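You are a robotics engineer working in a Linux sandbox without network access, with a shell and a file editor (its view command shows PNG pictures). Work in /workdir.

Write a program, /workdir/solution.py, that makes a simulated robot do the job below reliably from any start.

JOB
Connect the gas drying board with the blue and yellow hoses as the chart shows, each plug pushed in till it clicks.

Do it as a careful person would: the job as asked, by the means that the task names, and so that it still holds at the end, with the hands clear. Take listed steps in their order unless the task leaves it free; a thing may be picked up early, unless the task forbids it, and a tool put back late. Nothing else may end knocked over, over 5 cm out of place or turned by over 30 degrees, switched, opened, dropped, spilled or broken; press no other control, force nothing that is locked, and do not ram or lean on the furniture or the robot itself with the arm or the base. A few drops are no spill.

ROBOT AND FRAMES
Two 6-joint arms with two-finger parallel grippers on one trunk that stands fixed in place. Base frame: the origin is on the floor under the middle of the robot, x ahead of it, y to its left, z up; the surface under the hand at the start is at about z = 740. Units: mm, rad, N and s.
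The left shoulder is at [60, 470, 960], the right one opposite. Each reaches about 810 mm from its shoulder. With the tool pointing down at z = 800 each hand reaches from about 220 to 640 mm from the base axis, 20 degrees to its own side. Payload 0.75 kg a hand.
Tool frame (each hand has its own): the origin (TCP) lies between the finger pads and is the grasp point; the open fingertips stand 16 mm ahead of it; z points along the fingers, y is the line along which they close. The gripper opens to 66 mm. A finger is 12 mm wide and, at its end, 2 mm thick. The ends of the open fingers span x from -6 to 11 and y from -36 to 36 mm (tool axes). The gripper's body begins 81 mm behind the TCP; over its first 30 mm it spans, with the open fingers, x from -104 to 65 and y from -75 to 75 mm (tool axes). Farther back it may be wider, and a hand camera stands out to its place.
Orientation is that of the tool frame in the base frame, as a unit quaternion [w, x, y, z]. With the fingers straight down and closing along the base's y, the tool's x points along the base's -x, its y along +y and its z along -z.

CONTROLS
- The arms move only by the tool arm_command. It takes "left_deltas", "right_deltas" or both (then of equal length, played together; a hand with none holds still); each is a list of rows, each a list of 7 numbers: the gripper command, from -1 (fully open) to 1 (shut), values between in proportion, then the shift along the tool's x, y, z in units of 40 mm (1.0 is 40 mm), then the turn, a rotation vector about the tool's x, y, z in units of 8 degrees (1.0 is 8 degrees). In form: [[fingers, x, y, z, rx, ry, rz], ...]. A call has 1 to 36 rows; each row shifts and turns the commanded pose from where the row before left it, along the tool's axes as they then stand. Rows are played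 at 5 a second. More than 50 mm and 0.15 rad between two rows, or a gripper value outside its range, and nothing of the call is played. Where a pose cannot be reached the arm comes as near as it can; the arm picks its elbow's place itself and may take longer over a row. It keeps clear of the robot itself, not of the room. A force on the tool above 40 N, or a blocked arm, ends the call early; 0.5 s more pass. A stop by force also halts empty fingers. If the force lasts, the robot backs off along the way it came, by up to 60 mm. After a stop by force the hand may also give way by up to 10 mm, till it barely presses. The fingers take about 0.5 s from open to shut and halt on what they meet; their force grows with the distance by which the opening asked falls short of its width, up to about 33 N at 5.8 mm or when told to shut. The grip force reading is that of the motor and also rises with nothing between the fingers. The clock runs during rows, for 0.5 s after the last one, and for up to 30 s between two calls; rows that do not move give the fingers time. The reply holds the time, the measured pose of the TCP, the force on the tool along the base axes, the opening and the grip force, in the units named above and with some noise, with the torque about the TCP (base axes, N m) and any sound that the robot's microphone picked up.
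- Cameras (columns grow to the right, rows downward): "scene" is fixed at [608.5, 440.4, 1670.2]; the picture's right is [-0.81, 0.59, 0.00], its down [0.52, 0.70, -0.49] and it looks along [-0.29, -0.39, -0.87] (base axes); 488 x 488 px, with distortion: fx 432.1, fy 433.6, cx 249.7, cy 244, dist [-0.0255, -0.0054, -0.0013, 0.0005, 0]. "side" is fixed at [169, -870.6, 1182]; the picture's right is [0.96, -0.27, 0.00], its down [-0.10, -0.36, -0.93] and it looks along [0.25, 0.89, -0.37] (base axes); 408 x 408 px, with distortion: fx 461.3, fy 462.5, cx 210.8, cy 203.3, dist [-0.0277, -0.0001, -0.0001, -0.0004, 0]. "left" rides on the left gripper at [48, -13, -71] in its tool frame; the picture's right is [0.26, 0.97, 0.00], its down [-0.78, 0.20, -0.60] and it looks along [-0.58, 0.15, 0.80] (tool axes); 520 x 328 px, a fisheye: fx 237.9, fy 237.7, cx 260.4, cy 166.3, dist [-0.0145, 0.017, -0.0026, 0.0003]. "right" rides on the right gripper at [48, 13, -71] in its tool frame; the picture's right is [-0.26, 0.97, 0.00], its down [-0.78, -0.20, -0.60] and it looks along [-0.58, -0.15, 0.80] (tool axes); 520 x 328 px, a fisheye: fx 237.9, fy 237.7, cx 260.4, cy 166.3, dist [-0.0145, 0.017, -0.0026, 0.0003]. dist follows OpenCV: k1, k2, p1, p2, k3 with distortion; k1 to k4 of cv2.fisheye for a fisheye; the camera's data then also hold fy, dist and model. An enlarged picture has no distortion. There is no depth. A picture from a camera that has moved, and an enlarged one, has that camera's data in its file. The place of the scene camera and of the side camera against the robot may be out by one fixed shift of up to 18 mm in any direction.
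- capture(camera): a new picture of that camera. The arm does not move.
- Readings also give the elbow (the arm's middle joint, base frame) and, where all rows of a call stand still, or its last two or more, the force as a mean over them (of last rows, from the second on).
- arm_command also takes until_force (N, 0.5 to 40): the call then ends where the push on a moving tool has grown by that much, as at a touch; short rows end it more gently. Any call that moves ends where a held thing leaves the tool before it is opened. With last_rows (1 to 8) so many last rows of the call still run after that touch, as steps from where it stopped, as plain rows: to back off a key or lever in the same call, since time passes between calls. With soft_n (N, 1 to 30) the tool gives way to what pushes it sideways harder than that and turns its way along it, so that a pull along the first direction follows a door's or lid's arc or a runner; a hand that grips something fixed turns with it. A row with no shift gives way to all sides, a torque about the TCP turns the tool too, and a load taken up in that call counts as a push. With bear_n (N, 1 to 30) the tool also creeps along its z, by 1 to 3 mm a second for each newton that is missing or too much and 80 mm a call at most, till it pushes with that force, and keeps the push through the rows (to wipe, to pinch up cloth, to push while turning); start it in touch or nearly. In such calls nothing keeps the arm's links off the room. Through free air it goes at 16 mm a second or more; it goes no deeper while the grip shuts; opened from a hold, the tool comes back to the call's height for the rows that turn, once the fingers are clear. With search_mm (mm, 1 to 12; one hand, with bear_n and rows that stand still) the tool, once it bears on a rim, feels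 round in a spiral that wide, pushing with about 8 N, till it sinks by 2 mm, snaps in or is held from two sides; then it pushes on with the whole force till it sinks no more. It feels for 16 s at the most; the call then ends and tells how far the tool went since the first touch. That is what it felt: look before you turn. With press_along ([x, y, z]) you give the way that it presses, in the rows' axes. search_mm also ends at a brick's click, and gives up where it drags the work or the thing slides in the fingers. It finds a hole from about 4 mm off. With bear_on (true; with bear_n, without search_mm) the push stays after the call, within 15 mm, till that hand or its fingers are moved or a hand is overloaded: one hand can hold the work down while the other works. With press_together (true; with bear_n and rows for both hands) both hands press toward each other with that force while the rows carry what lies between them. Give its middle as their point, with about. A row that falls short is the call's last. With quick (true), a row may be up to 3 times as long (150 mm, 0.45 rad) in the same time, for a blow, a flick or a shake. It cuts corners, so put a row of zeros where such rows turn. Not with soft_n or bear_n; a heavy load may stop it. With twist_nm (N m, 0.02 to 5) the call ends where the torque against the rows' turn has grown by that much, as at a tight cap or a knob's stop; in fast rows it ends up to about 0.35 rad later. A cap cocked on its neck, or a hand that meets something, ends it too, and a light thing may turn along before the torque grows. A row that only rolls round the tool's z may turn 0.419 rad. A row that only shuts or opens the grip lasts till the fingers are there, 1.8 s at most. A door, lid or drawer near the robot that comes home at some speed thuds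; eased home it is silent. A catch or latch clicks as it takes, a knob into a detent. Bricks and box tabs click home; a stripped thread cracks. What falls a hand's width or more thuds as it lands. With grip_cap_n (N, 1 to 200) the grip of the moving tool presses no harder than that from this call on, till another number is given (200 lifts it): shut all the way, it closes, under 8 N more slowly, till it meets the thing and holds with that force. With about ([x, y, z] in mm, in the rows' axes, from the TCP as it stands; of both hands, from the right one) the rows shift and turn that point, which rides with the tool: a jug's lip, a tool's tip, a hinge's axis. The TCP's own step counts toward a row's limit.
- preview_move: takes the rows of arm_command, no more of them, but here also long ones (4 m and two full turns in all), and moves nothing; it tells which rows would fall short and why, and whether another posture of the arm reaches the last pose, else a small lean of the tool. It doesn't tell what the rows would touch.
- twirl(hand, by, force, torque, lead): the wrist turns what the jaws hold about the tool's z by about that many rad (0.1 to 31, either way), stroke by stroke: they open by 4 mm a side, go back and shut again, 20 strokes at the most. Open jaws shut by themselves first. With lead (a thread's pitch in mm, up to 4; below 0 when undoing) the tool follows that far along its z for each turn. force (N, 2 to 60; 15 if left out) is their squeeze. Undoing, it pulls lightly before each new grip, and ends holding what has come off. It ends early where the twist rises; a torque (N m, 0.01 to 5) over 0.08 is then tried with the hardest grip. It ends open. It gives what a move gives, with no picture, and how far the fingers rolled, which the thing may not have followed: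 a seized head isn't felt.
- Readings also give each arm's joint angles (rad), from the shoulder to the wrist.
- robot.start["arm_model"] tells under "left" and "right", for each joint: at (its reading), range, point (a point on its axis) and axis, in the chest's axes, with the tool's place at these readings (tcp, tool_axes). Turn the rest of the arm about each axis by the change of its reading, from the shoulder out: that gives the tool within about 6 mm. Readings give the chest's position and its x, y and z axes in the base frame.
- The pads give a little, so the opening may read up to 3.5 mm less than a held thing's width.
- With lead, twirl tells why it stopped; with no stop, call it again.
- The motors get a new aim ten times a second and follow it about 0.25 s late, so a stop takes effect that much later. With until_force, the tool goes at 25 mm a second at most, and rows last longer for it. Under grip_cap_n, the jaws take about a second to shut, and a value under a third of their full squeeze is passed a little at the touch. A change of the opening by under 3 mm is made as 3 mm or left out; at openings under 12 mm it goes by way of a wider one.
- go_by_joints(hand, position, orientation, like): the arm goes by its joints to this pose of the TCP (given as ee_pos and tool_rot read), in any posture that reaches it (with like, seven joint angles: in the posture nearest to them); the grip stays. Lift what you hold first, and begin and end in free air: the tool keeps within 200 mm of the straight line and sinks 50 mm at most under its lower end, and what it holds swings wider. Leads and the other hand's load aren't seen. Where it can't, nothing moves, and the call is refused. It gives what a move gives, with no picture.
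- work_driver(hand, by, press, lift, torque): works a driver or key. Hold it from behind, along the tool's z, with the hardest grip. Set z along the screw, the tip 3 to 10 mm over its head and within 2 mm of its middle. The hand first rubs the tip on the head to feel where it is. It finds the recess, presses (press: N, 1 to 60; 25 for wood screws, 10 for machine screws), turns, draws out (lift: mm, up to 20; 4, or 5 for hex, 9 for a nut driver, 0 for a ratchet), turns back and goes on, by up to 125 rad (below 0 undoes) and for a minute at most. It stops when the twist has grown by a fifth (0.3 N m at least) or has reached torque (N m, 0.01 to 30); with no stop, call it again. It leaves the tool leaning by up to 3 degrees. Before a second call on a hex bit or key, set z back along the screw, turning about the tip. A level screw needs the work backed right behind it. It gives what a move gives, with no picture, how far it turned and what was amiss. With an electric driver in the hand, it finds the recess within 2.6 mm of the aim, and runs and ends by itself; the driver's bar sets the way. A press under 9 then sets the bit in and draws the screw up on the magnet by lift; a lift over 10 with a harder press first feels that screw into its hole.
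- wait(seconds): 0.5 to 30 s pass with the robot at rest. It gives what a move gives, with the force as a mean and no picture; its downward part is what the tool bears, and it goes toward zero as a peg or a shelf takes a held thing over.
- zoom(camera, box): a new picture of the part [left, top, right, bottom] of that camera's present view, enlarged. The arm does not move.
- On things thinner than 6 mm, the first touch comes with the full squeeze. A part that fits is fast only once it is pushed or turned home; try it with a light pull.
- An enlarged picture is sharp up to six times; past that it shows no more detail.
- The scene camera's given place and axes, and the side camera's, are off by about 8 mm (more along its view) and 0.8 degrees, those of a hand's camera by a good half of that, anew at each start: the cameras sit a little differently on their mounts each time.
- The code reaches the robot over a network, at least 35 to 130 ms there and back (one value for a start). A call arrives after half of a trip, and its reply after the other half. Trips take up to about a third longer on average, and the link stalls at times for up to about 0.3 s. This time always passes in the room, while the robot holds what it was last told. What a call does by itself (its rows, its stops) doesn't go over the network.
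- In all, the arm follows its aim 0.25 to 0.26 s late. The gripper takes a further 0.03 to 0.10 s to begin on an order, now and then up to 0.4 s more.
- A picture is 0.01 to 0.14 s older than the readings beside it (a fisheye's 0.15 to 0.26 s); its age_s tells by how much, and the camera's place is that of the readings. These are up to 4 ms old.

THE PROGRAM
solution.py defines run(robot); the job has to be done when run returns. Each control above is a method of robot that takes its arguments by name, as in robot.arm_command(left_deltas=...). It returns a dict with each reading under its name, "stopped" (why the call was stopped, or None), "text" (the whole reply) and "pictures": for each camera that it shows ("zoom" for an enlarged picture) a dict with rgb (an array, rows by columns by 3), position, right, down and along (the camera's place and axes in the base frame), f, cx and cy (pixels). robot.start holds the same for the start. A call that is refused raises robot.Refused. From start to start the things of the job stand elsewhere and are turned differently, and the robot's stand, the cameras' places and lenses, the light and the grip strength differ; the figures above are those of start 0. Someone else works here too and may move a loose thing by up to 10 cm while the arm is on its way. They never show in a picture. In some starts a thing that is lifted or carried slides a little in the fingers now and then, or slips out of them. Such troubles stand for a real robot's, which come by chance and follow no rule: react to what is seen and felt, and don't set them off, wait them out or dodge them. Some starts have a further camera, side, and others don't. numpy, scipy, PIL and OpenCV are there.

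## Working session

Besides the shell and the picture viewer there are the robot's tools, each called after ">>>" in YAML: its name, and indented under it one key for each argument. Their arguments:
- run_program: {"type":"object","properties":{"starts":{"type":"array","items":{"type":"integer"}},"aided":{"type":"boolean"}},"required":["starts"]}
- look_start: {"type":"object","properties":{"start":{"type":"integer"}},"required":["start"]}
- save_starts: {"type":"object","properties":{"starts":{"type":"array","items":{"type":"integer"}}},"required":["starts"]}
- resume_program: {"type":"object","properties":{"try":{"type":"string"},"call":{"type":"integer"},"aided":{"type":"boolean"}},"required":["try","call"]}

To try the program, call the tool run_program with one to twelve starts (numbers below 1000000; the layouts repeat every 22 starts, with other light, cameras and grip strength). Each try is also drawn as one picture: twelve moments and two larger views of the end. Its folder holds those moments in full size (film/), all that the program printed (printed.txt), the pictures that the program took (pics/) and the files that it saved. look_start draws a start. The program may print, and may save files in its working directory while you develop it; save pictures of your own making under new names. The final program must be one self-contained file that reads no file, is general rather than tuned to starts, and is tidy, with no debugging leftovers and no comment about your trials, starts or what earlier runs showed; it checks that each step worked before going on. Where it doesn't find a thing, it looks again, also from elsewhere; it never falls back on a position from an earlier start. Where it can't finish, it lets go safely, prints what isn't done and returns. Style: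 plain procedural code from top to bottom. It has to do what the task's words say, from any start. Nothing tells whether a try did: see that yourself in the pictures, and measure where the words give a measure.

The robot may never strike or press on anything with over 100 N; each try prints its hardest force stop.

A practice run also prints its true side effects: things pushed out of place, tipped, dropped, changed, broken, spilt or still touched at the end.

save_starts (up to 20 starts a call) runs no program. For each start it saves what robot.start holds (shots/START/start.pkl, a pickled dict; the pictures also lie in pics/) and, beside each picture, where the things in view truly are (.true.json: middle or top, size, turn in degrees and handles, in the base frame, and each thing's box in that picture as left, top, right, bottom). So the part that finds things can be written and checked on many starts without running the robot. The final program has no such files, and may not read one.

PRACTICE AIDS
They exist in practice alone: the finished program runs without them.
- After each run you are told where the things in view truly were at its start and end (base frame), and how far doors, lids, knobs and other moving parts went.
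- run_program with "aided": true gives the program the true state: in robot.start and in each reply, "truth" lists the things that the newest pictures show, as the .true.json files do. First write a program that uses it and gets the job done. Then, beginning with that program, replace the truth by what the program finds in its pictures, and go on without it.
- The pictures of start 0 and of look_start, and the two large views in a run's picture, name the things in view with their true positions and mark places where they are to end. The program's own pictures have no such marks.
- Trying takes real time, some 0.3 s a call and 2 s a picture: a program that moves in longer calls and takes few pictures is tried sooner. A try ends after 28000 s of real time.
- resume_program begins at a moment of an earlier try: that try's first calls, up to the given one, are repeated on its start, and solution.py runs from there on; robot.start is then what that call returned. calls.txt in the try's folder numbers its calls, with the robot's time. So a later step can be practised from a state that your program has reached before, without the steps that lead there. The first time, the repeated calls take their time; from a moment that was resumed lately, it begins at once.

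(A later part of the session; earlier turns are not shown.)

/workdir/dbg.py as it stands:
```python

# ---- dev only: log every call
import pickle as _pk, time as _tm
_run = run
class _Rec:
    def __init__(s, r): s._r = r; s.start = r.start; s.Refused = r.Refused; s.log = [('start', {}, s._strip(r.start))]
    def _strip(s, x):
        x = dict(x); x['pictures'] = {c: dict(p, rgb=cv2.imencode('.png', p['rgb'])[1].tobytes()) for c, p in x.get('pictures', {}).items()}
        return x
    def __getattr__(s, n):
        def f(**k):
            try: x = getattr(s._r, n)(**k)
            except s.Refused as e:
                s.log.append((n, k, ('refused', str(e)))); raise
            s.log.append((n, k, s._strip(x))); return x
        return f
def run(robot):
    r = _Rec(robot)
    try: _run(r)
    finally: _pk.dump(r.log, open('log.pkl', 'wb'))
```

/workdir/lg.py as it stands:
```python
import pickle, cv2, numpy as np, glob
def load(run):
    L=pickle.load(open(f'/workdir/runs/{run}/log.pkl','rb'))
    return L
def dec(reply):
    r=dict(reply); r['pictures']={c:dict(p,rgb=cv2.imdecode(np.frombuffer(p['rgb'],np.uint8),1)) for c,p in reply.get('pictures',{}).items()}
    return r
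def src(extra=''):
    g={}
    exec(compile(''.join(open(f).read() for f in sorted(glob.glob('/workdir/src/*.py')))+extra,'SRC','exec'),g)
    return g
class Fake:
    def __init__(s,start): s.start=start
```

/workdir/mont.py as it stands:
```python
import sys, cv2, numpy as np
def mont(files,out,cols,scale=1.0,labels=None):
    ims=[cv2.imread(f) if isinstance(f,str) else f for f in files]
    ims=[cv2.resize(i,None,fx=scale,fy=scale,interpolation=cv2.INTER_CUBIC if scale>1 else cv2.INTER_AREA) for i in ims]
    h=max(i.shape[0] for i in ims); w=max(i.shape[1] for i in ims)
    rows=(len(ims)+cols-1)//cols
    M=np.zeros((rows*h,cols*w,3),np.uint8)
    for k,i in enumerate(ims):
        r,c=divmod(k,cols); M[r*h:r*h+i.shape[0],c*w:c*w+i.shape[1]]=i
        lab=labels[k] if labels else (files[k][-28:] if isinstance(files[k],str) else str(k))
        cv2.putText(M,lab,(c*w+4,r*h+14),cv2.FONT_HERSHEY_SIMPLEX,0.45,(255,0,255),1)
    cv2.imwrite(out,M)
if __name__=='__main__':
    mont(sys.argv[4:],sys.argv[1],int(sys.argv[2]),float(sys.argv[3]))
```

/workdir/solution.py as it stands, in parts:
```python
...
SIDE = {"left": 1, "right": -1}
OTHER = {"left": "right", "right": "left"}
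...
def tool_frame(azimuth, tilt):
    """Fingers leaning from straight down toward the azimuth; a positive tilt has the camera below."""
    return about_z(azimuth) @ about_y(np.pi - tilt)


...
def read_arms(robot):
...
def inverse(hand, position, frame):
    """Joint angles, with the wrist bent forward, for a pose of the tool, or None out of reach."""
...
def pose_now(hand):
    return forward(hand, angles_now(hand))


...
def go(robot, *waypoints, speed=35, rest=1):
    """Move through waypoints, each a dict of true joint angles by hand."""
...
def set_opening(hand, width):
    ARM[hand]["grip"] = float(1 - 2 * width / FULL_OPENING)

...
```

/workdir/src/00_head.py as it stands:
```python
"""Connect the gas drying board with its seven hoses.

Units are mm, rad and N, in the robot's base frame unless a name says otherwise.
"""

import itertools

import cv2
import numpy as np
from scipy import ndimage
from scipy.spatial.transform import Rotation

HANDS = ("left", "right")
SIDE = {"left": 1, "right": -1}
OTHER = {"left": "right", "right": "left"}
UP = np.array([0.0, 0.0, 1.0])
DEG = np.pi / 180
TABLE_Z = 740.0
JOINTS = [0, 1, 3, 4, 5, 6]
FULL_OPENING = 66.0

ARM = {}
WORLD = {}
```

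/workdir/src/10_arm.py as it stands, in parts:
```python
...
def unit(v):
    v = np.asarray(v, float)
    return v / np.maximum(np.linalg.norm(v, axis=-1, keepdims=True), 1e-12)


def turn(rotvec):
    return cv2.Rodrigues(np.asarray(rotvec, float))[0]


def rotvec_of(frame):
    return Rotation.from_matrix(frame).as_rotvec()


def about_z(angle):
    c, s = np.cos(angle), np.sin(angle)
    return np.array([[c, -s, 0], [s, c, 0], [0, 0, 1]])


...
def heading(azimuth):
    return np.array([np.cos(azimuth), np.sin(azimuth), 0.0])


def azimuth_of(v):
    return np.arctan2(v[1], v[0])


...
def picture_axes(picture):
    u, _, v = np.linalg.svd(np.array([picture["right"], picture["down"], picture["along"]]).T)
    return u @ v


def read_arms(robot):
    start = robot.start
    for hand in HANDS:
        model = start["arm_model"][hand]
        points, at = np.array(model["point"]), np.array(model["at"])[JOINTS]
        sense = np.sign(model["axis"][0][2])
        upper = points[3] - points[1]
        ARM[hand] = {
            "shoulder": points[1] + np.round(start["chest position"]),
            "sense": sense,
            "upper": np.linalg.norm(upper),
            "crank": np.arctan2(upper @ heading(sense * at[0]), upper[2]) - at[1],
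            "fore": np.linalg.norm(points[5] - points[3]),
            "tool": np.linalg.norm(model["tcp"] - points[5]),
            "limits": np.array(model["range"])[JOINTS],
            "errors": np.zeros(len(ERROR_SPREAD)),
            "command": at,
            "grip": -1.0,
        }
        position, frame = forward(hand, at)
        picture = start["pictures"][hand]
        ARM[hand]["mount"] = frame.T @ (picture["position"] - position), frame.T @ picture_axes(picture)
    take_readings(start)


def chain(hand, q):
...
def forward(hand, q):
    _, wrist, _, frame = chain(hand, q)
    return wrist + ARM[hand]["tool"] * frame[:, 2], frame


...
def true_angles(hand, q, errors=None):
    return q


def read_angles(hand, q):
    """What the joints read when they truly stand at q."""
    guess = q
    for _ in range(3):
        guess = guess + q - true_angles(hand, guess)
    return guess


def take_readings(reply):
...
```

View /workdir/v/a.png

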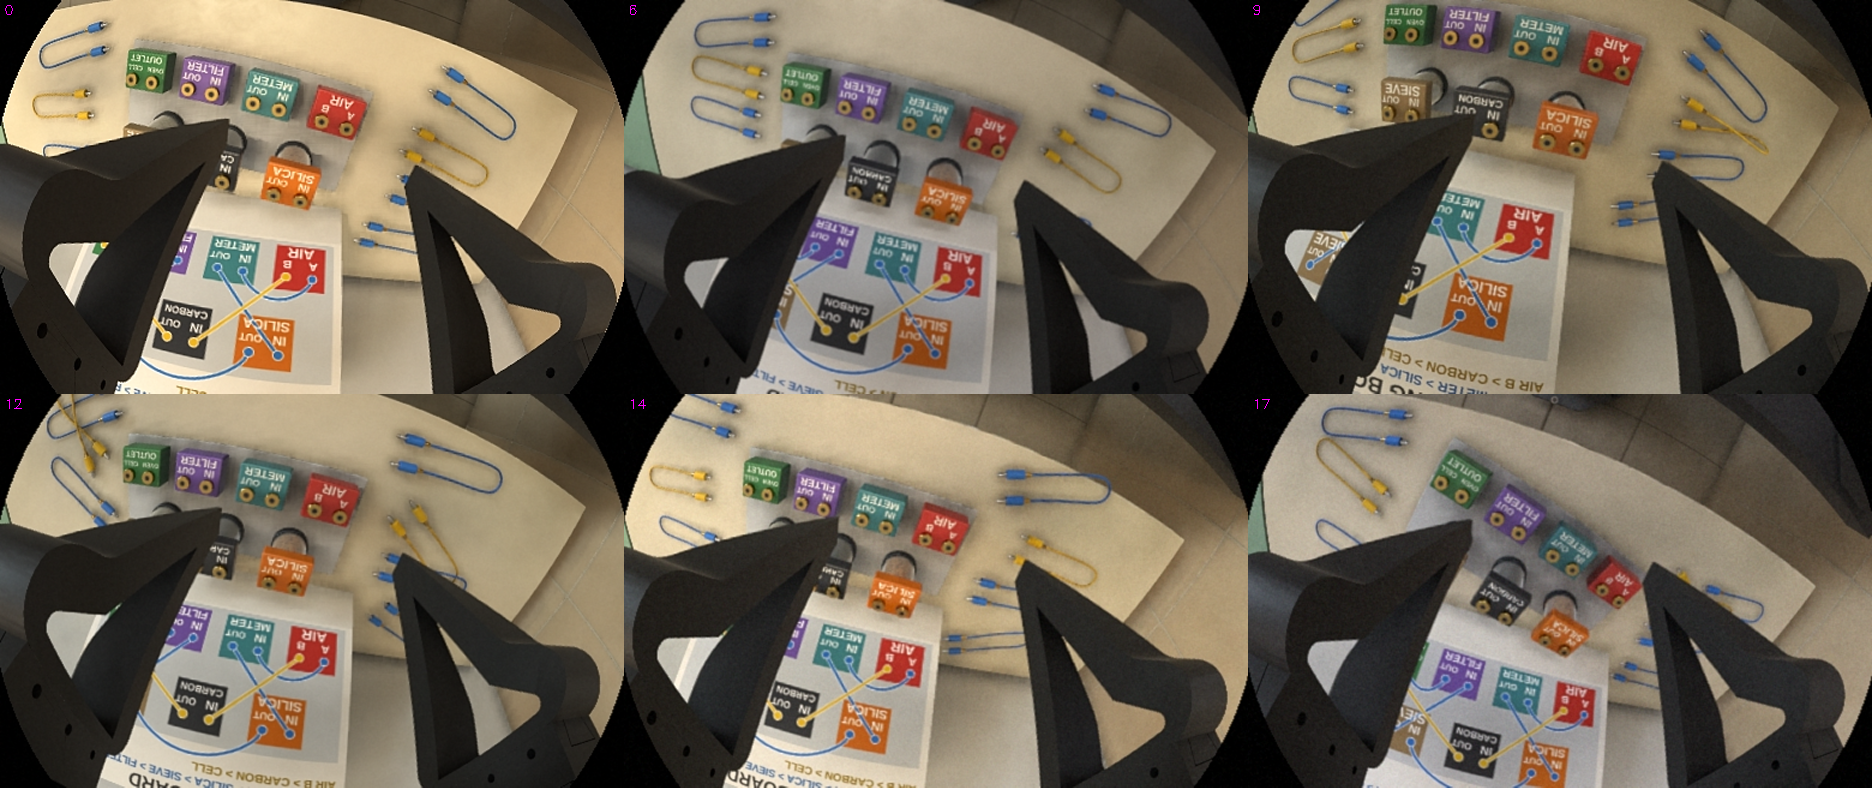

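```bash
cd /workdir; python3 - <<'E'
import lg, numpy as np, cv2
from mont import mont
ims=[]
for s in (0,6,17):
    L=lg.load(f'013_start{s}')
    caps=[x for x in L if x[0]=='zoom']
    r=lg.dec(caps[0][2]); ims.append(r['pictures']['zoom']['rgb'][:,:,::-1]); print({k:v for k,v in r['pictures']['zoom'].items() if k!='rgb'})
mont(ims,'v/a.png',3,1.25)
import json,glob
zs=set()
for f in glob.glob('shots/*/pics/000_scene.true.json'):
    for t in json.load(open(f))['things']:
        if 'plug' in t['name']: zs.add(t['centre'][2])
print(zs)
E
```

```text
{'position': array([ 303.4,   55.7, 1132.2]), 'right': array([-2.602e-01,  9.655e-01, -8.000e-04]), 'down': array([0.775 , 0.2093, 0.5962]), 'along': array([ 0.5759,  0.1545, -0.8028]), 'f': 282.0, 'cx': 260.8, 'cy': 380.9, 'age_s': 0.218}
{'position': array([ 302.2,   58.3, 1131. ]), 'right': array([-0.2541,  0.9671,  0.0099]), 'down': array([0.7738, 0.1971, 0.602 ]), 'along': array([ 0.5803,  0.1606, -0.7984]), 'f': 282.0, 'cx': 260.8, 'cy': 380.9, 'age_s': 0.167}
{'position': array([ 303.8,   56.9, 1128.8]), 'right': array([-0.2533,  0.9674,  0.0099]), 'down': array([0.7773, 0.1974, 0.5975]), 'along': array([ 0.5759,  0.159 , -0.8019]), 'f': 282.0, 'cx': 260.8, 'cy': 380.9, 'age_s': 0.207}
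{747.0, 748.0}
```

View /workdir/v/a.png

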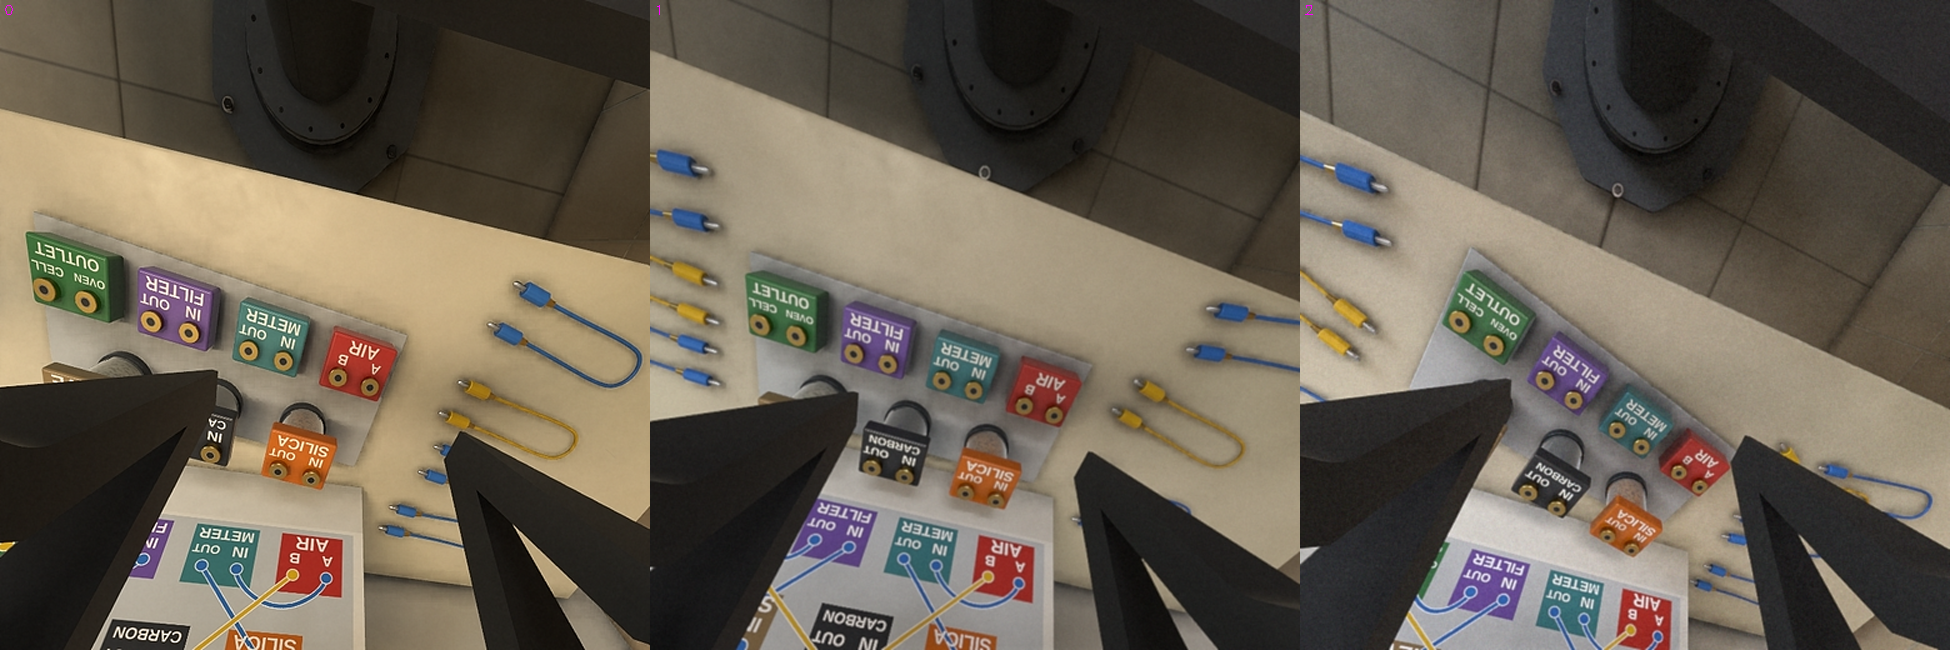

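```bash
cd /workdir; cat > src/20_vision.py <<'E'
# ---------------------------------------------------------------- pictures


def compose(*poses):
    position, frame = poses[0]
    for shift, spin in poses[1:]:
        position, frame = position + frame @ shift, frame @ spin
    return position, frame


def invert(pose):
    return -pose[1].T @ pose[0], pose[1].T


def apply(pose, points):
    return points @ pose[1].T + pose[0]


def nudge(change):
    """The pose for a shift (first three) and a small turn (last three)."""
    return np.asarray(change[:3], float), turn(change[3:6])


def make_view(hand, picture):
    rgb = picture["rgb"].astype(np.float32)
    level = cv2.GaussianBlur(np.log(rgb + 24), (0, 0), 0.8)
    slopes = [cv2.Sobel(level, cv2.CV_32F, dx, 1 - dx, ksize=3) / 8 for dx in (1, 0)]
    tool = compose((picture["position"], picture_axes(picture)), invert(ARM[hand]["mount"]))
    return {
        "hand": hand,
        "rgb": rgb,
        "slopes": slopes,
        "focal": np.array([picture["f"], picture.get("fy", picture["f"])]),
        "centre": np.array([picture["cx"], picture["cy"]]),
        "fisheye": picture["dist"] if picture.get("model") == "fisheye" else None,
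        "read": ARM[hand]["read"],
        "finer": compose(invert(forward(hand, ARM[hand]["read"])), tool),
    }


def tool_of(view, errors=None):
    """Where the tool truly stood when the picture was taken."""
    return compose(forward(view["hand"], true_angles(view["hand"], view["read"], errors)), view["finer"])


def camera_of(view, errors=None):
    return compose(tool_of(view, errors), true_mount(view["hand"], errors))


def project(view, points):
    """Pixels of points that are given in the camera's axes."""
    flat = points[..., :2] / np.maximum(points[..., 2:], 1e-3)
    if view["fisheye"] is not None:
        across = np.maximum(np.linalg.norm(points[..., :2], axis=-1, keepdims=True), 1e-9)
        angle = np.arctan2(across, points[..., 2:])
        flat = points[..., :2] / across * angle * np.polyval(np.r_[1, view["fisheye"]][::-1], angle ** 2)
    return flat * view["focal"] + view["centre"]


def in_picture(view, pixels, margin=2):
    height, width = view["rgb"].shape[:2]
    return ((pixels > margin) & (pixels < np.array([width, height]) - 1 - margin)).all(axis=-1)


def sample(image, pixels):
    """Values of the image at a two-dimensional array of pixels."""
    return cv2.remap(image, np.clip(pixels, -10, 10000).astype(np.float32), None, cv2.INTER_LINEAR)


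def look(robot, hand, point=None, half_angle=None):
    """A picture from the hand's camera: the whole view, or enlarged round a point in the camera's axes."""
    if point is None:
        return make_view(hand, robot.capture(camera=hand)["pictures"][hand])
    lens = ARM[hand]["lens"]
    middle, half = project(lens, point), half_angle * lens["focal"][0]
    size = np.array(lens["rgb"].shape[1::-1])
    middle = np.clip(middle, [half, 8], size - [half, 8])
    down = min(half, middle[1], size[1] - middle[1])
    box = np.r_[middle - [half, down], middle + [half, down]].round().astype(int)
    return make_view(hand, robot.zoom(camera=hand, box=box.tolist())["pictures"]["zoom"])


# ---------------------------------------------------------------- fitting outlines to pictures


def stroke(start, end, step):
    """Points along a straight edge, each with the edge's direction."""
    start, end = np.asarray(start, float), np.asarray(end, float)
    count = max(1, int(np.linalg.norm(end - start) / step))
    shares = (np.arange(count)[:, None] + 0.5) / count
    return np.c_[start + shares * (end - start), np.tile(unit(end - start), (count, 1))]


def circle(height, radius, step):
    angles = np.linspace(0, 2 * np.pi, max(10, int(2 * np.pi * radius / step)), endpoint=False)
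    c, s = np.cos(angles), np.sin(angles)
    return np.c_[radius * c, radius * s, height + 0 * c, -s, c, 0 * c]


def turned_outline(profile, rims, eye, step):
    """Edges seen from the eye of a round thing: its profile and its rims are (height, radius) pairs."""
    edges = [circle(height, radius, step) for height, radius in rims]
    for (z0, r0), (z1, r1) in zip(profile, profile[1:]):
        cosine = (r0 + (r1 - r0) / max(z1 - z0, 1e-6) * (eye[2] - z0)) / np.hypot(eye[0], eye[1])
        if z1 - z0 > 0.8 and abs(cosine) < 1:
            for side in (-1, 1):
                out = heading(azimuth_of(eye) + side * np.arccos(cosine))
                edges.append(stroke(r0 * out + z0 * UP, r1 * out + z1 * UP, step))
    edges = np.vstack(edges)
    probes = edges[:, None, :3] + unit(eye - edges[:, :3])[:, None] * np.array([1, 2, 4, 7, 11, 16])[:, None]
    heights, radii = np.array(profile).T
    inside = np.hypot(probes[..., 0], probes[..., 1]) < np.interp(probes[..., 2], heights, radii, 0, 0) - 0.2
    return edges[~inside.any(axis=1)]


def block_outline(low, high, rounding, eye, step):
    """The outline of a block with rounded edges against what lies behind it, without its foot."""
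    ends = np.array([low, high], float) + np.array([[rounding], [-rounding]])
    edges = [np.zeros((0, 6))]
    for along, i, j in itertools.product(range(3), (0, 1), (0, 1)):
        a, b = [axis for axis in range(3) if axis != along]
        facing = [(eye[axis] - ends[k, axis]) * (2 * k - 1) > rounding for axis, k in ((a, i), (b, j))]
        if facing[0] == facing[1] or (b == 2 and j == 0):
            continue
        pair = ends.copy()
        pair[:, a], pair[:, b] = ends[i, a], ends[j, b]
        out = unit(np.cross(np.eye(3)[along], eye - pair[0]))
        out *= np.sign(out[a] * (2 * i - 1) + out[b] * (2 * j - 1))
        edges.append(stroke(pair[0] + rounding * out, pair[1] + rounding * out, step))
    return np.vstack(edges)


def moved(edges, pose):
    return np.c_[apply(pose, edges[:, :3]), edges[:, 3:6] @ pose[1].T]


def edge_pixels(view, edges):
    """Pixels of edge points in the camera's axes, and the directions across the edges there."""
    pixels = project(view, edges[:, :3])
    along = unit(project(view, edges[:, :3] + 0.1 * edges[:, 3:6]) - pixels)
    return pixels, np.c_[-along[:, 1], along[:, 0]]


def edge_strength(view, pixels, normals):
    """From 0 to 1: how clear an edge runs across these normals at these pixels, and its steepness."""
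    gx, gy = [sample(slope, pixels) for slope in view["slopes"]]
    across = np.square(gx * normals[..., :1] + gy * normals[..., 1:]).sum(axis=-1)
    whole = (gx * gx + gy * gy).sum(axis=-1)
    agreement = np.square(np.square(across / (whole + 1e-9)))
    return agreement * np.sqrt(across) / (np.sqrt(across) + 0.05), np.sqrt(across)


def find_edges(view, pixels, normals, reach):
    """For each point the offset along its normal of the likeliest edge, and how clear that is."""
    offsets = np.arange(-np.ceil(2 * reach) - 1, np.ceil(2 * reach) + 2) / 2
    places = pixels[:, None] + offsets[:, None] * normals[:, None]
    clear, steep = edge_strength(view, places, normals[:, None])
    peak = (steep[:, 1:-1] >= steep[:, :-2]) & (steep[:, 1:-1] > steep[:, 2:])
    merit = peak * clear[:, 1:-1] * steep[:, 1:-1] ** 0.4 * np.exp(-np.square(offsets[1:-1] / reach))
    rows, best = np.arange(len(pixels)), merit.argmax(axis=1) + 1
    before, at, after = steep[rows, best - 1], steep[rows, best], steep[rows, best + 1]
    finer = 0.25 * (after - before) / np.maximum(2 * at - before - after, 1e-6)
    return offsets[best] + np.clip(finer, -0.5, 0.5), clear[rows, best] * (merit.max(axis=1) > 0)


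def fit_outline(views, outline, place, spread, reaches, start=None):
    """Fit the unknowns x of place(view, x), a thing's pose in the camera, to the edges in the views.

    Gives x, the information that the pictures hold on it, and the share of the outline that was found.
    """
    x = np.zeros(len(spread)) if start is None else np.array(start, float)
    prior, steps = np.diag(1 / np.square(spread)), np.diag(spread) * 1e-3
    for reach in reaches:
        slopes, offsets, clear = [], [], []
        for view in views:
            pose = place(view, x)
            edges = outline(view, invert(pose)[0])
            pixels, normals = edge_pixels(view, moved(edges, pose))
            seen = in_picture(view, pixels, reach) & (apply(pose, edges[:, :3])[:, 2] > 20)
            if not seen.any():
                continue
            points, pixels, normals = edges[seen, :3], pixels[seen], normals[seen]
            shifts = [project(view, apply(place(view, x + step), points)) - pixels for step in steps]
            slopes.append((np.array(shifts) * normals).sum(axis=-1).T / np.diag(steps))
            offset, strength = find_edges(view, pixels, normals, reach)
            offsets.append(offset)
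            clear.append(strength)
        if not slopes:
            return x, 0 * prior, 0.0
        slopes, offsets, clear = np.vstack(slopes), np.concatenate(offsets), np.concatenate(clear)
        change = np.zeros(len(x))
        for scale in reach * np.array([1.0, 0.6, 0.4, 0.3, 0.3]):
            near = 1 / np.square(1 + np.square((offsets - slopes @ change) / (1.5 * scale)))
            weighted = slopes.T * (clear * near / (4 + scale ** 2))
            change = np.linalg.solve(weighted @ slopes + prior, weighted @ offsets - prior @ x)
        x = x + change
    return x, weighted @ slopes, float(np.mean((clear > 0.25) & (np.abs(offsets - slopes @ change) < 0.5 * reach)))


def best_shift(view, edges, reach):
    """The shift in pixels that lays these edges, in the camera's axes, best on the picture, and its score."""
    pixels, normals = edge_pixels(view, edges)
    seen = in_picture(view, pixels, -reach / 2) & (edges[:, 2] > 20)
    if seen.sum() < 8:
        return np.zeros(2), 0.0
    line = np.arange(-reach, reach + 0.1, 1.5)
    shifts = np.array(list(itertools.product(line, line)))
    clear = edge_strength(view, pixels[seen][:, None] + shifts, normals[seen][:, None])[0].mean(axis=0)
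    best = np.argmax(clear * (1 - 0.15 * np.square(shifts / reach).sum(axis=1)))
    return shifts[best], float(clear[best])


E
cat > src/30_board.py <<'E'
# ---------------------------------------------------------------- the board

# Board axes: x toward the chart, y to the left, z up from the table, origin between the front sockets.
FRONT_TOP, REAR_TOP, REAR_ROW = 49.0, 104.0, 90.0
MODULES = {
    "AIR": ((0.0, 135.0, FRONT_TOP), ("A", "B")),
    "METER": ((0.0, 45.0, FRONT_TOP), ("IN", "OUT")),
    "FILTER": ((0.0, -45.0, FRONT_TOP), ("IN", "OUT")),
    "OUTLET": ((0.0, -135.0, FRONT_TOP), ("OVEN", "CELL")),
    "SILICA": ((REAR_ROW, 100.0, REAR_TOP), ("IN", "OUT")),
    "CARBON": ((REAR_ROW, 0.0, REAR_TOP), ("IN", "OUT")),
    "SIEVE": ((REAR_ROW, -100.0, REAR_TOP), ("IN", "OUT")),
}
DIM = dict(pitch=17.0, ring=8.5, ringh=8.0, hole=3.3, front=-42.0, back=14.0, half=33.0, rnd=2.0, foot=5.0, cap=14.0,
           tower=20.0, towerx=-14.0, px0=-50.0, px1=112.0, py=182.0)


def sockets():
    return {name + " " + port: np.array(top) + [0, side * DIM["pitch"], 0]
            for name, (top, ports) in MODULES.items() for port, side in zip(ports, (1, -1))}


def ring_outline(top, eye, step):
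    ring = [(-DIM["ringh"], DIM["ring"]), (0.0, DIM["ring"])]
    return moved(turned_outline(ring, [ring[1], (0.0, DIM["hole"])], eye - top, step), (top, np.eye(3)))


def board_outline(view, eye):
    D = DIM
    edges = []
    for top in sockets().values():
        edges.append(ring_outline(top, eye, max(1.0, np.linalg.norm(eye - top) / 120)))
    for (x, y, z), _ in MODULES.values():
        step = max(2.0, np.linalg.norm(eye - [x, y, z]) / 50)
        foot = D["foot"] if x == 0 else z - D["ringh"] - D["cap"]
        edges.append(block_outline([x + D["front"], y - D["half"], foot], [x + D["back"], y + D["half"], z - D["ringh"]],
                                   D["rnd"], eye, step))
    return np.vstack(edges)


def top_view(view, height, xs, ys):
    """The picture laid flat on a level plane: rows along the base's x, columns along its y."""
    grid = np.stack(np.broadcast_arrays(xs[:, None], ys[None, :], height), axis=-1)
    return sample(view["rgb"], project(view, apply(invert(camera_of(view)), grid)))


def ramp(value, low, high):
    return np.clip((value - low) / (high - low), 0, 1)


def tints(rgb):
    """Red and blue against green, as logarithms, with the colour cast of the light taken out."""
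    level = np.log(rgb + 12)
    tint = np.stack([level[..., 0] - level[..., 1], level[..., 2] - level[..., 1]], axis=-1)
    pale = (rgb.min(axis=-1) > 0.45 * rgb.max(axis=-1)) & (level[..., 1] >= np.percentile(level[..., 1], 60))
    if pale.sum() > 100:
        tint -= np.clip(np.median(tint[pale], axis=0) - [0.10, -0.24], -0.2, 0.2)
    return tint[..., 0], tint[..., 1]


def board_guesses(view):
    """Poses of the board at which the front modules' colours lie in their row, nearest to the robot first."""
    xs, ys = np.arange(220.0, 720, 3), np.arange(-420.0, 480, 3)
    red, blue = tints(top_view(view, TABLE_Z + FRONT_TOP - DIM["ringh"], xs, ys))
    colours = {
        "AIR": ramp(red, 0.6, 1.0) * ramp(blue, -0.5, -0.25),
        "METER": ramp(-red, 0.1, 0.3) * ramp(blue, -0.35, -0.2) * ramp(-blue, -0.3, -0.1),
        "FILTER": ramp(red, 0.1, 0.25) * ramp(blue, 0.1, 0.3),
        "OUTLET": ramp(-red, 0.1, 0.3) * ramp(-blue, 0.2, 0.35),
    }
    colours = {name: cv2.GaussianBlur(map_.astype(np.float32), (0, 0), 5) for name, map_ in colours.items()}
    yaws, scores = np.arange(-45, 46, 2) * DEG, []
    for yaw in yaws:
        shifts = {name: about_z(yaw) @ (np.array(MODULES[name][0]) + [-14, 0, 0]) / 3 for name in colours}
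        parts = [ndimage.shift(colours[name], -shifts[name][:2], order=1) for name in colours]
        scores.append(np.prod(np.array(parts) + 0.01, axis=0) ** 0.25)
    scores = np.array(scores)
    peaks = np.argwhere((scores == ndimage.maximum_filter(scores, (len(yaws), 25, 25))) & (scores > 0.15))
    return [(np.array([xs[i], ys[j], TABLE_Z]), about_z(yaws[k])) for k, i, j in sorted(peaks, key=lambda p: p[1])]


def fit_board(view, board, slack, lean):
    """The board's pose in the camera, from a guess that may be out by slack (mm) and lean (rad).

    Gives that pose, the information on a nudge of it, and the share of the outline that was found.
    """
    guess = compose(invert(camera_of(view)), board)
    first = slack * view["focal"][0] / np.linalg.norm(guess[0])
    reaches = np.geomspace(max(first, 2.5), 2.0, 5)
    x, information, share = fit_outline([view], board_outline, lambda _, x: compose(guess, nudge(x)),
                                        np.repeat([slack, lean], 3), reaches)
    return compose(guess, nudge(x)), information, share


E
python3 - <<'E'
import re
p='/workdir/src/10_arm.py'; s=open(p).read()
s=s.replace('''def read_angles(hand, q):''','''def true_mount(hand, errors=None):
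    return ARM[hand]["mount"]


def read_angles(hand, q):''')
s=s.replace('''frame.T @ picture_axes(picture)
    take_readings(start)''','''frame.T @ picture_axes(picture)
    take_readings(start)
    for hand in HANDS:
        ARM[hand]["lens"] = make_view(hand, start["pictures"][hand])''')
open(p,'w').write(s)
E
cat >> lg.py <<'E'
def views(G,run,keep=None):
    """replay readings; yields (index, name, kwargs, view)"""
    L=load(run); G['read_arms'](Fake(dec(L[0][2]))); out=[]
    for i,(n,k,r) in enumerate(L):
        if isinstance(r,tuple): continue
        G['take_readings'](r)
        if n in('capture','zoom') and k['camera'] in('left','right') and (keep is None or i in keep):
            p=list(dec(r)['pictures'].values())[0]
            v=G['make_view'](k['camera'],p); v['i']=i; v['width']=G['ARM'][k['camera']]['width']; out.append(v)
    return out
def draw(G,view,edges=None,scale=2,col=(0,255,0),im=None,gamma=1):
    if im is None:
        im=(255*(view['rgb']/255)**gamma).astype(np.uint8)[:,:,::-1]
        im=cv2.resize(im,None,fx=scale,fy=scale,interpolation=cv2.INTER_CUBIC)
    if edges is not None and len(edges):
        px=G['project'](view,edges[:,:3])
        for p,z in zip((px+0.5)*scale-0.5,edges[:,2]):
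            if z>10 and abs(p).max()<1e4: cv2.circle(im,(int(p[0]*16),int(p[1]*16)),14,col,-1,cv2.LINE_AA,4)
    return im
E
cat > t1.py <<'E'
import lg, numpy as np, time
from mont import mont
G=lg.src(); globals().update({k:v for k,v in G.items() if not k.startswith('__')})
ims=[]
for s in (0,6,9,12,14,17):
    V=lg.views(G,f'013_start{s}')
    for v in V[:3]:
        t=time.time(); gs=board_guesses(v); t1=time.time()
        out=[]
        for g in gs:
            pose,info,share=fit_board(v,g,8,0.05)
            b=compose(camera_of(v),pose); out.append((g[0][:2],round(azimuth_of(g[1][:,0])/DEG),b[0].round(),(rotvec_of(b[1])/DEG).round(1),round(share,2)))
            if len(out)==1 and v is V[1]: ims.append(lg.draw(G,v,moved(board_outline(v,invert(pose)[0]),pose))[300:900,:900])
        print(s,out,round(t1-t,2),round(time.time()-t1,2))
mont(ims,'v/a.png',2,1)
E
python3 t1.py 2>&1 | sed 's/array//g'
```

```text
0 [(([421., -15.]), -3, ([426., -18., 740.]), ([ 0.7, -3. , -1.7]), 0.71), (([718., -27.]), 1, ([721., -28., 742.]), ([ 0.8, -0.2,  0.7]), 0.13)] 0.22 0.07
0 [(([421., -15.]), -1, ([427., -17., 740.]), ([ 0.7, -3.9, -1.7]), 0.7), (([718., -27.]), 1, ([720., -27., 741.]), ([ 1.4, -0.1,  0.9]), 0.12)] 0.2 0.08
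0 [(([418., -24.]), -3, ([419., -25., 740.]), ([ 0.4, -1.6, -2.5]), 0.32)] 0.23 0.03
6 [(([439.,  39.]), -3, ([445.,  37., 733.]), ([ 3.3, -0.7, -2.2]), 0.73), (([718.,  39.]), 5, ([718.,  39., 742.]), ([-0.6, -0.3,  5. ]), 0.18)] 0.19 0.07
6 [(([442.,  39.]), -3, ([445.,  37., 733.]), ([ 3.4, -1.3, -2.2]), 0.75), (([718.,  39.]), 5, ([718.,  41., 741.]), ([-0.3, -0.6,  4.6]), 0.14)] 0.19 0.08
6 [(([433.,  39.]), -5, ([436.,  37., 732.]), ([ 1.6,  0.9, -6.1]), 0.21)] 0.21 0.04
9 [(([352.,  -3.]), 1, ([353.,  -5., 736.]), ([ 1.5, -0.9,  1.3]), 0.81)] 0.21 0.04
9 [(([352.,  -3.]), 1, ([353.,  -5., 736.]), ([ 1.6, -0.8,  1.4]), 0.74)] 0.2 0.05
9 [(([358.,   0.]), 3, ([359.,  -5., 734.]), ([ 0.1, -0.7,  3. ]), 0.28)] 0.21 0.04
12 [(([418., -21.]), -1, ([424., -24., 731.]), ([ 1. ,  0.1, -0.6]), 0.68), (([700.,  -9.]), 1, ([702.,  -9., 743.]), ([-0.1, -0.3,  1. ]), 0.12)] 0.2 0.07
12 [(([418., -18.]), -1, ([425., -23., 731.]), ([ 0.9, -0.8, -0.6]), 0.68), (([706.,  -6.]), 3, ([711.,  -5., 742.]), ([0.6, 0.5, 2.3]), 0.12)] 0.2 0.07
12 [(([415., -15.]), -1, ([415., -19., 738.]), ([ 2. , -1. ,  0.1]), 0.18), (([715.,  -3.]), 3, ([716.,  -6., 742.]), ([0.8, 0.2, 2.5]), 0.11)] 0.19 0.06
14 [(([448., -30.]), -7, ([452., -34., 736.]), ([-0.6,  0.7, -6.9]), 0.41), (([718., -60.]), -5, ([717., -58., 740.]), ([-0.3,  0.3, -5. ]), 0.15)] 0.21 0.07
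14 [(([448., -30.]), -7, ([454., -33., 736.]), ([-0.9,  0.5, -6.4]), 0.49), (([718., -57.]), -5, ([717., -56., 740.]), ([-0.5,  0.7, -5.1]), 0.15)] 0.19 0.08
14 [(([439., -18.]), -5, ([436., -18., 741.]), ([ 1.9, -1. , -4.9]), 0.21)] 0.21 0.04
17 [(([478.,  75.]), -23, ([480.,  72., 741.]), ([  1.9,  -2.6, -22.8]), 0.72)] 0.2 0.04
17 [(([478.,  75.]), -23, ([481.,  73., 741.]), ([  1.9,  -3. , -22.8]), 0.72)] 0.2 0.05
17 [(([466.,  72.]), -27, ([471.,  71., 737.]), ([  2. ,  -0.5, -25.4]), 0.29)] 0.19 0.04
```

View /workdir/v/a.png

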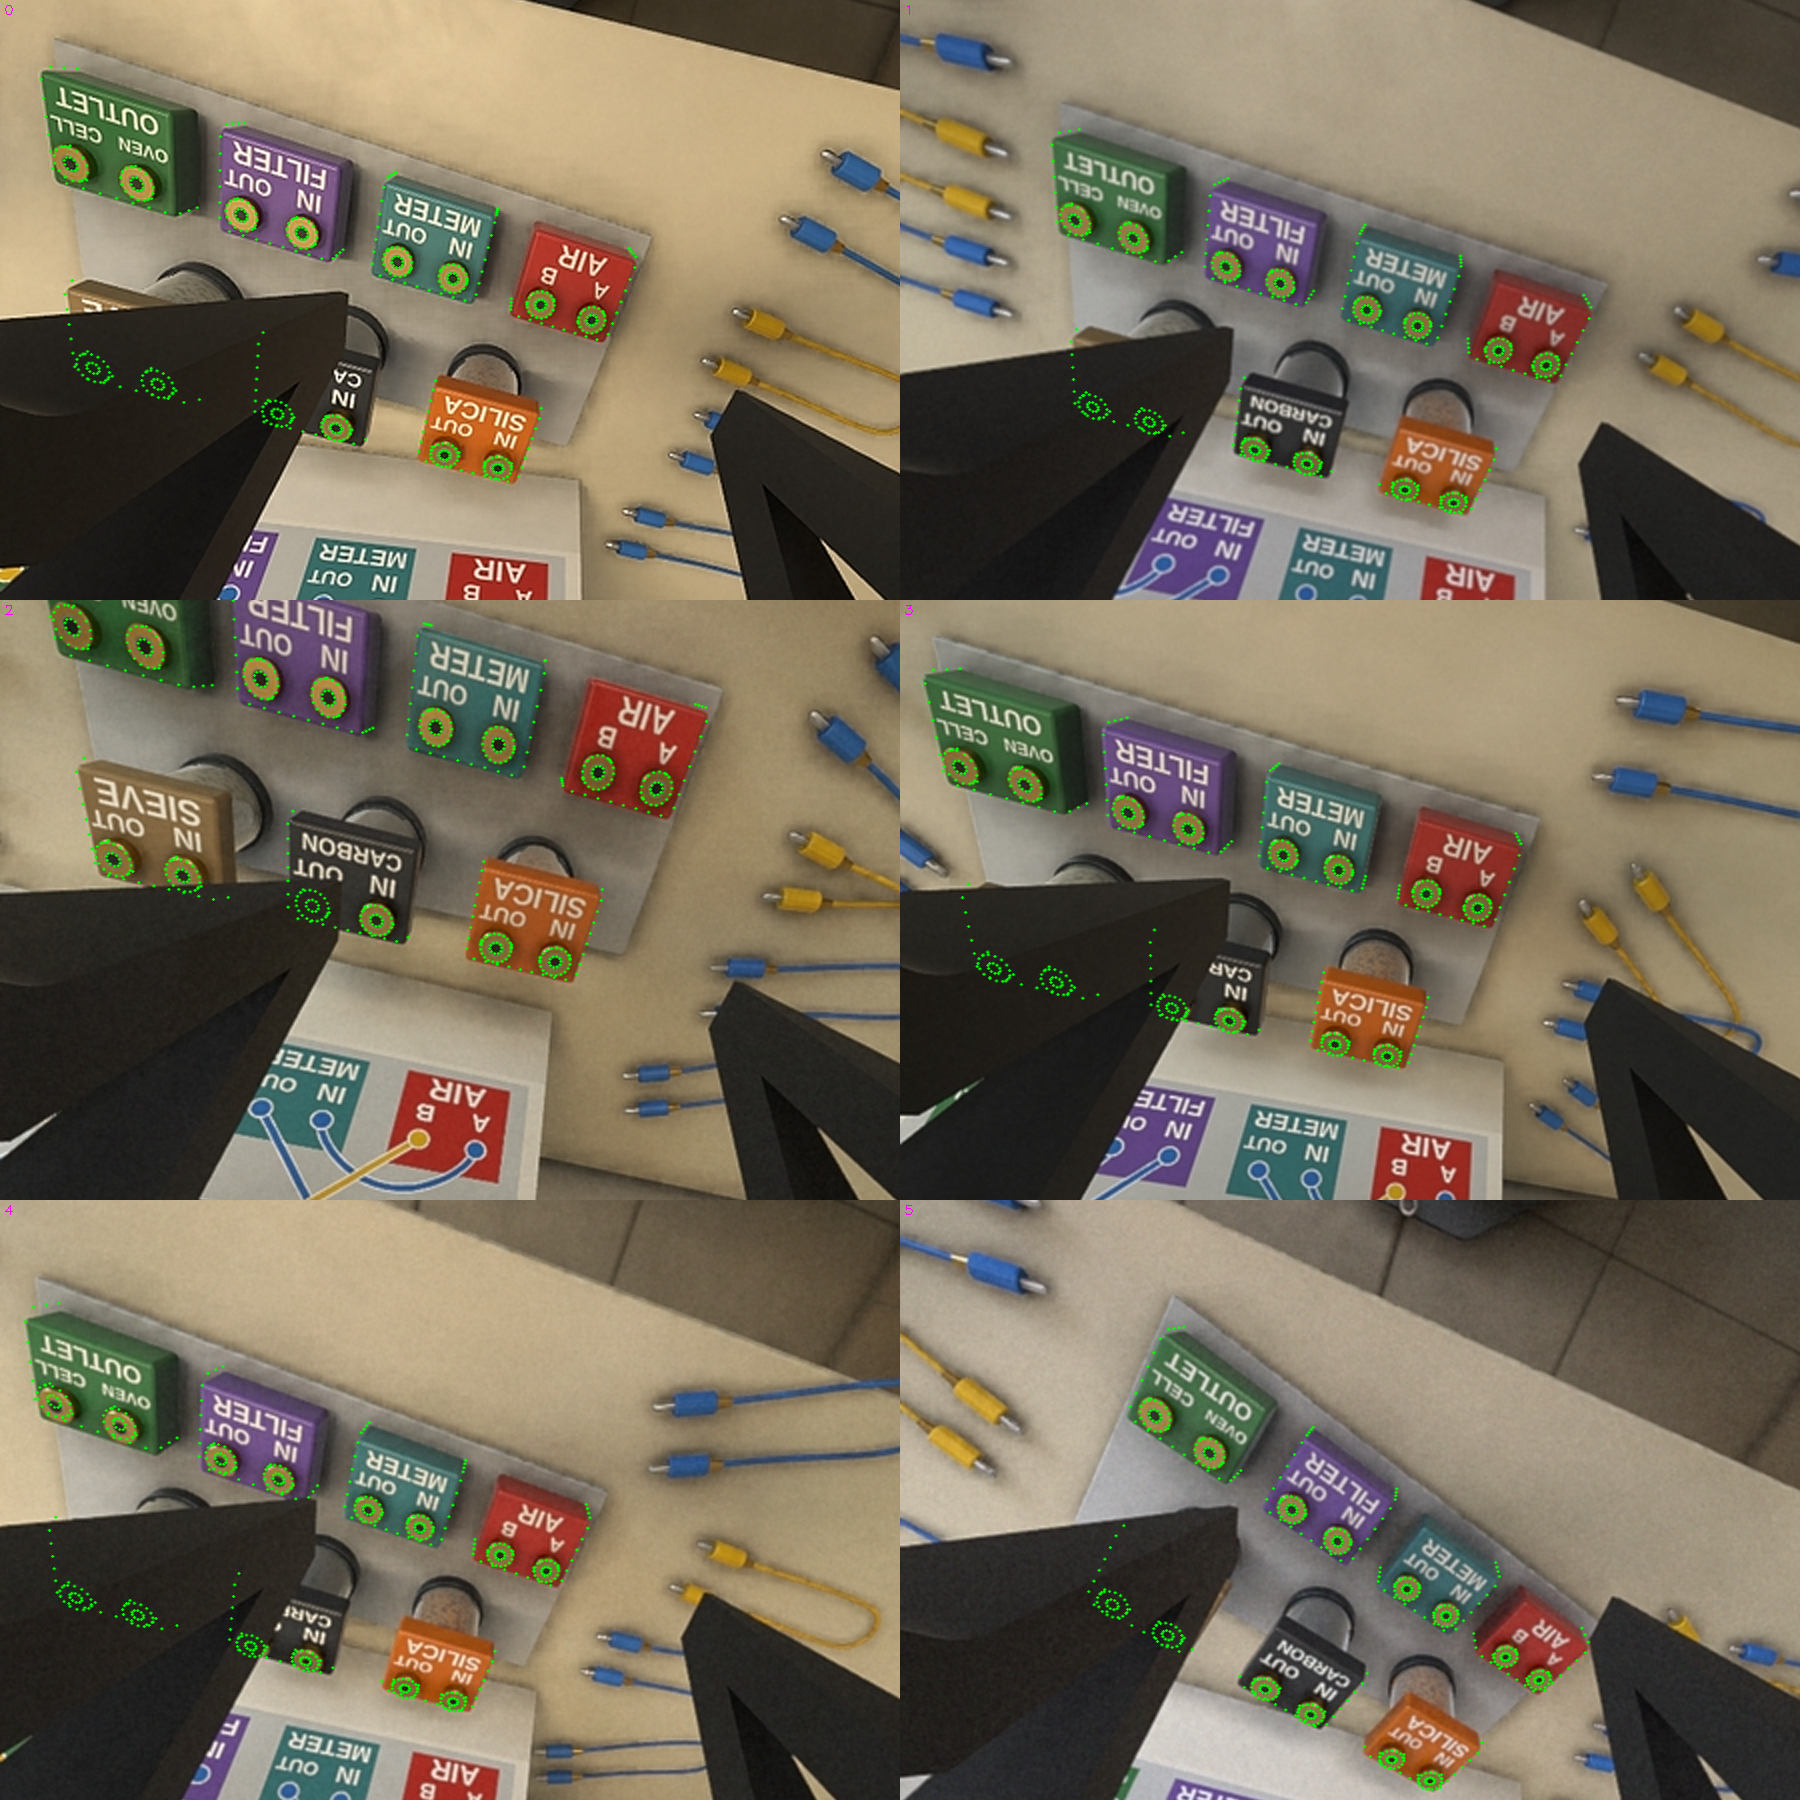

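```bash
cd /workdir; python3 - <<'E'
p='/workdir/src/30_board.py'; s=open(p).read()
a=s.index('def board_outline'); b=s.index('def top_view')
s=s[:a]+'''def module_outline(name, eye):
    D = DIM
    (x, y, z), _ = MODULES[name]
    step = max(0.8, np.linalg.norm(eye - [x, y, z]) / 130)
    foot = D["foot"] if x == 0 else z - D["ringh"] - D["cap"]
    block = block_outline([x + D["front"], y - D["half"], foot], [x + D["back"], y + D["half"], z - D["ringh"]],
                          D["rnd"], eye, 2.5 * step)
    return np.vstack([block] + [ring_outline(np.array([x, y + side * D["pitch"], z]), eye, step) for side in (1, -1)])


def board_outline(view, eye):
    return np.vstack([module_outline(name, eye) for name in MODULES])


'''+s[b:]
a=s.index('def fit_board')
s=s[:a]+'''def match_modules(view, guess, spread, slack):
    """The nudge of the board that best agrees with where each module, taken by itself, is seen."""
    x = np.zeros(6)
    for reach_mm in (2 * slack, max(0.7 * slack, 2.0)):
        pose = compose(guess, nudge(x))
        points, found, weights = [], [], []
        for name, (top, _) in MODULES.items():
            middle = apply(pose, np.array(top))
            if middle[2] > 30 and in_picture(view, project(view, middle), -20):
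                reach = np.clip(reach_mm * view["focal"][0] / np.linalg.norm(middle), 3, 45)
                shift, score = best_shift(view, moved(module_outline(name, invert(pose)[0]), pose), reach)
                points.append(top)
                found.append(project(view, middle) + shift)
                weights.append(ramp(score, 0.15, 0.4))
        if not points:
            break

        def misses(x):
            pixels = project(view, apply(compose(guess, nudge(x)), np.array(points)))
            return np.r_[((pixels - found) * np.array(weights)[:, None]).ravel() / 1.5, x / spread]

        for scale in (10, 2):
            x = least_squares(misses, x, x_scale=spread, loss="cauchy", f_scale=scale).x
    return x


def fit_board(view, board, slack, lean):
    """The board's pose in the camera, from a guess that may be out by slack (mm) and lean (rad).

    Gives that pose, the information on a nudge of it, and the share of the outline that was found.
    """
    guess, spread = compose(invert(camera_of(view)), board), np.repeat([slack, lean], 3)
    x, information, share = fit_outline([view], board_outline, lambda _, x: compose(guess, nudge(x)), spread,
                                        (4, 3, 2.5, 2), match_modules(view, guess, spread, slack))
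    return compose(guess, nudge(x)), information, share


'''
open(p,'w').write(s)
p='/workdir/src/00_head.py'; s=open(p).read()
s=s.replace('from scipy.spatial','from scipy.optimize import least_squares\nfrom scipy.spatial'); open(p,'w').write(s)
E
sed -i 's/for g in gs:/for g in gs[:1]:/' t1.py; python3 t1.py 2>&1 | sed 's/array//g'
```

```text
0 [(([421., -15.]), -3, ([426., -18., 740.]), ([ 0.7, -3. , -1.7]), 0.72)] 0.21 0.06
0 [(([421., -15.]), -1, ([427., -17., 740.]), ([ 0.7, -4. , -1.7]), 0.71)] 0.19 0.08
0 [(([418., -24.]), -3, ([422., -26., 746.]), ([-0.7, -3.4, -3.2]), 0.6)] 0.21 0.07
6 [(([439.,  39.]), -3, ([445.,  37., 733.]), ([ 3.4, -0.7, -2.2]), 0.73)] 0.21 0.08
6 [(([442.,  39.]), -3, ([446.,  37., 733.]), ([ 3.4, -1.3, -2.2]), 0.75)] 0.2 0.08
6 [(([433.,  39.]), -5, ([447.,  34., 733.]), ([ 3.7, -0.6, -2.4]), 0.59)] 0.21 0.08
9 [(([352.,  -3.]), 1, ([353.,  -5., 736.]), ([ 1.5, -0.9,  1.3]), 0.81)] 0.21 0.07
9 [(([352.,  -3.]), 1, ([353.,  -5., 736.]), ([ 1.6, -0.8,  1.4]), 0.73)] 0.2 0.08
9 [(([358.,   0.]), 3, ([354.,  -5., 734.]), ([ 1.7, -0.7,  1.3]), 0.67)] 0.19 0.07
12 [(([418., -21.]), -1, ([425., -24., 731.]), ([ 0.9, -0. , -0.6]), 0.68)] 0.21 0.07
12 [(([418., -18.]), -1, ([425., -23., 731.]), ([ 0.9, -0.8, -0.6]), 0.7)] 0.21 0.07
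12 [(([415., -15.]), -1, ([431., -23., 729.]), ([0.8, 1.4, 0.3]), 0.53)] 0.2 0.08
14 [(([448., -30.]), -7, ([455., -34., 736.]), ([-0.5,  1.4, -5.6]), 0.61)] 0.2 0.07
14 [(([448., -30.]), -7, ([455., -33., 735.]), ([-0.7,  0.6, -5.7]), 0.66)] 0.2 0.08
14 [(([439., -18.]), -5, ([458., -25., 730.]), ([ 0.3,  2.4, -4.5]), 0.55)] 0.21 0.07
17 [(([478.,  75.]), -23, ([480.,  72., 741.]), ([  2. ,  -2.5, -22.8]), 0.72)] 0.21 0.07
17 [(([478.,  75.]), -23, ([481.,  73., 741.]), ([  2. ,  -3.1, -22.8]), 0.72)] 0.19 0.07
17 [(([466.,  72.]), -27, ([475.,  70., 744.]), ([  3.3,  -2.3, -24.5]), 0.62)] 0.2 0.08
```

```bash
cd /workdir; cat > e7.py <<'E'
def run(robot):
    read_arms(robot)
    rng=np.random.default_rng(int(robot.start['left_ee_pos'][0]*10))
    def at(h,p,az,tilt,roll=0): return inverse(h,np.array(p,float),tool_frame(az*DEG,tilt*DEG)@about_z(roll*DEG))
    park={h:at(h,[330,SIDE[h]*380,1050],0,0) for h in HANDS}
    go(robot,{'right':park['right']},{'left':at('left',[370,70,1060],0,0)})
    v=look(robot,'left'); g=board_guesses(v)[0]; b=compose(camera_of(v),fit_board(v,g,8,0.05)[0])
    board=(np.r_[b[0][:2],740],about_z(azimuth_of(b[1][:,0]))); print(board[0],azimuth_of(b[1][:,0])/DEG)
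    S=sockets()
    for h in HANDS:
        s=SIDE[h]
        go(robot,{OTHER[h]:park[OTHER[h]]})
        n=0
        for trial in range(400):
            kind=n//5
            if kind==0: p=board[0]+[rng.uniform(-110,-20),rng.uniform(-100,100)+s*60,rng.uniform(190,330)]; az=-s*rng.uniform(0,50); tilt=rng.uniform(0,30); op=rng.choice([66,36,20]); target=board[0]+[40,0,60]
            elif kind==1: p=board[0]+[rng.uniform(-60,60),s*rng.uniform(130,260),rng.uniform(170,260)]; az=s*rng.uniform(60,110); tilt=-rng.uniform(10,40); op=36; target=None
            elif kind in(2,3):
                name=rng.choice(list(S)); target=apply(board,S[name]); p=target+[-15,0,rng.uniform(62,85)]; az=-s*rng.uniform(-15,75); tilt=rng.uniform(40,58); op=rng.choice([13,26])
            else: break
            roll=rng.uniform(-10,10)
            if kind==1: az+=180; tilt=-tilt; roll+=180; tilt=rng.uniform(5,35); az=-s*rng.uniform(60,110); roll=rng.uniform(-10,10); target=board[0]+[40,s*60,60]
            q=at(h,p,az,tilt,roll)
            if q is None or q[4]<0.3 or abs(q[3])>2.2: continue
            set_opening(h,op)
            P,R=pose_now(h); ways=[]
            if P[2]<960:
                u=inverse(h,P+[-30,0,50],R)
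                if u is not None: ways.append({h:u})
            if p[2]<960:
                u=at(h,p+[-30,0,50],az,tilt,roll)
                if u is None: continue
                ways.append({h:u})
            r=go(robot,*ways,{h:q})
            if r['stopped']: print('stopped',r['stopped'])
            v=look(robot,h)
            if n%2==0 or kind>=2:
                look(robot,h,apply(invert(camera_of(v)),target),0.5)
            n+=1
        P,R=pose_now(h); go(robot,{h:inverse(h,P+[-60,s*30,100],R)},{h:park[h]})
E
cat src/*.py e7.py dbg.py > solution.py
```

```text
(no output)
```

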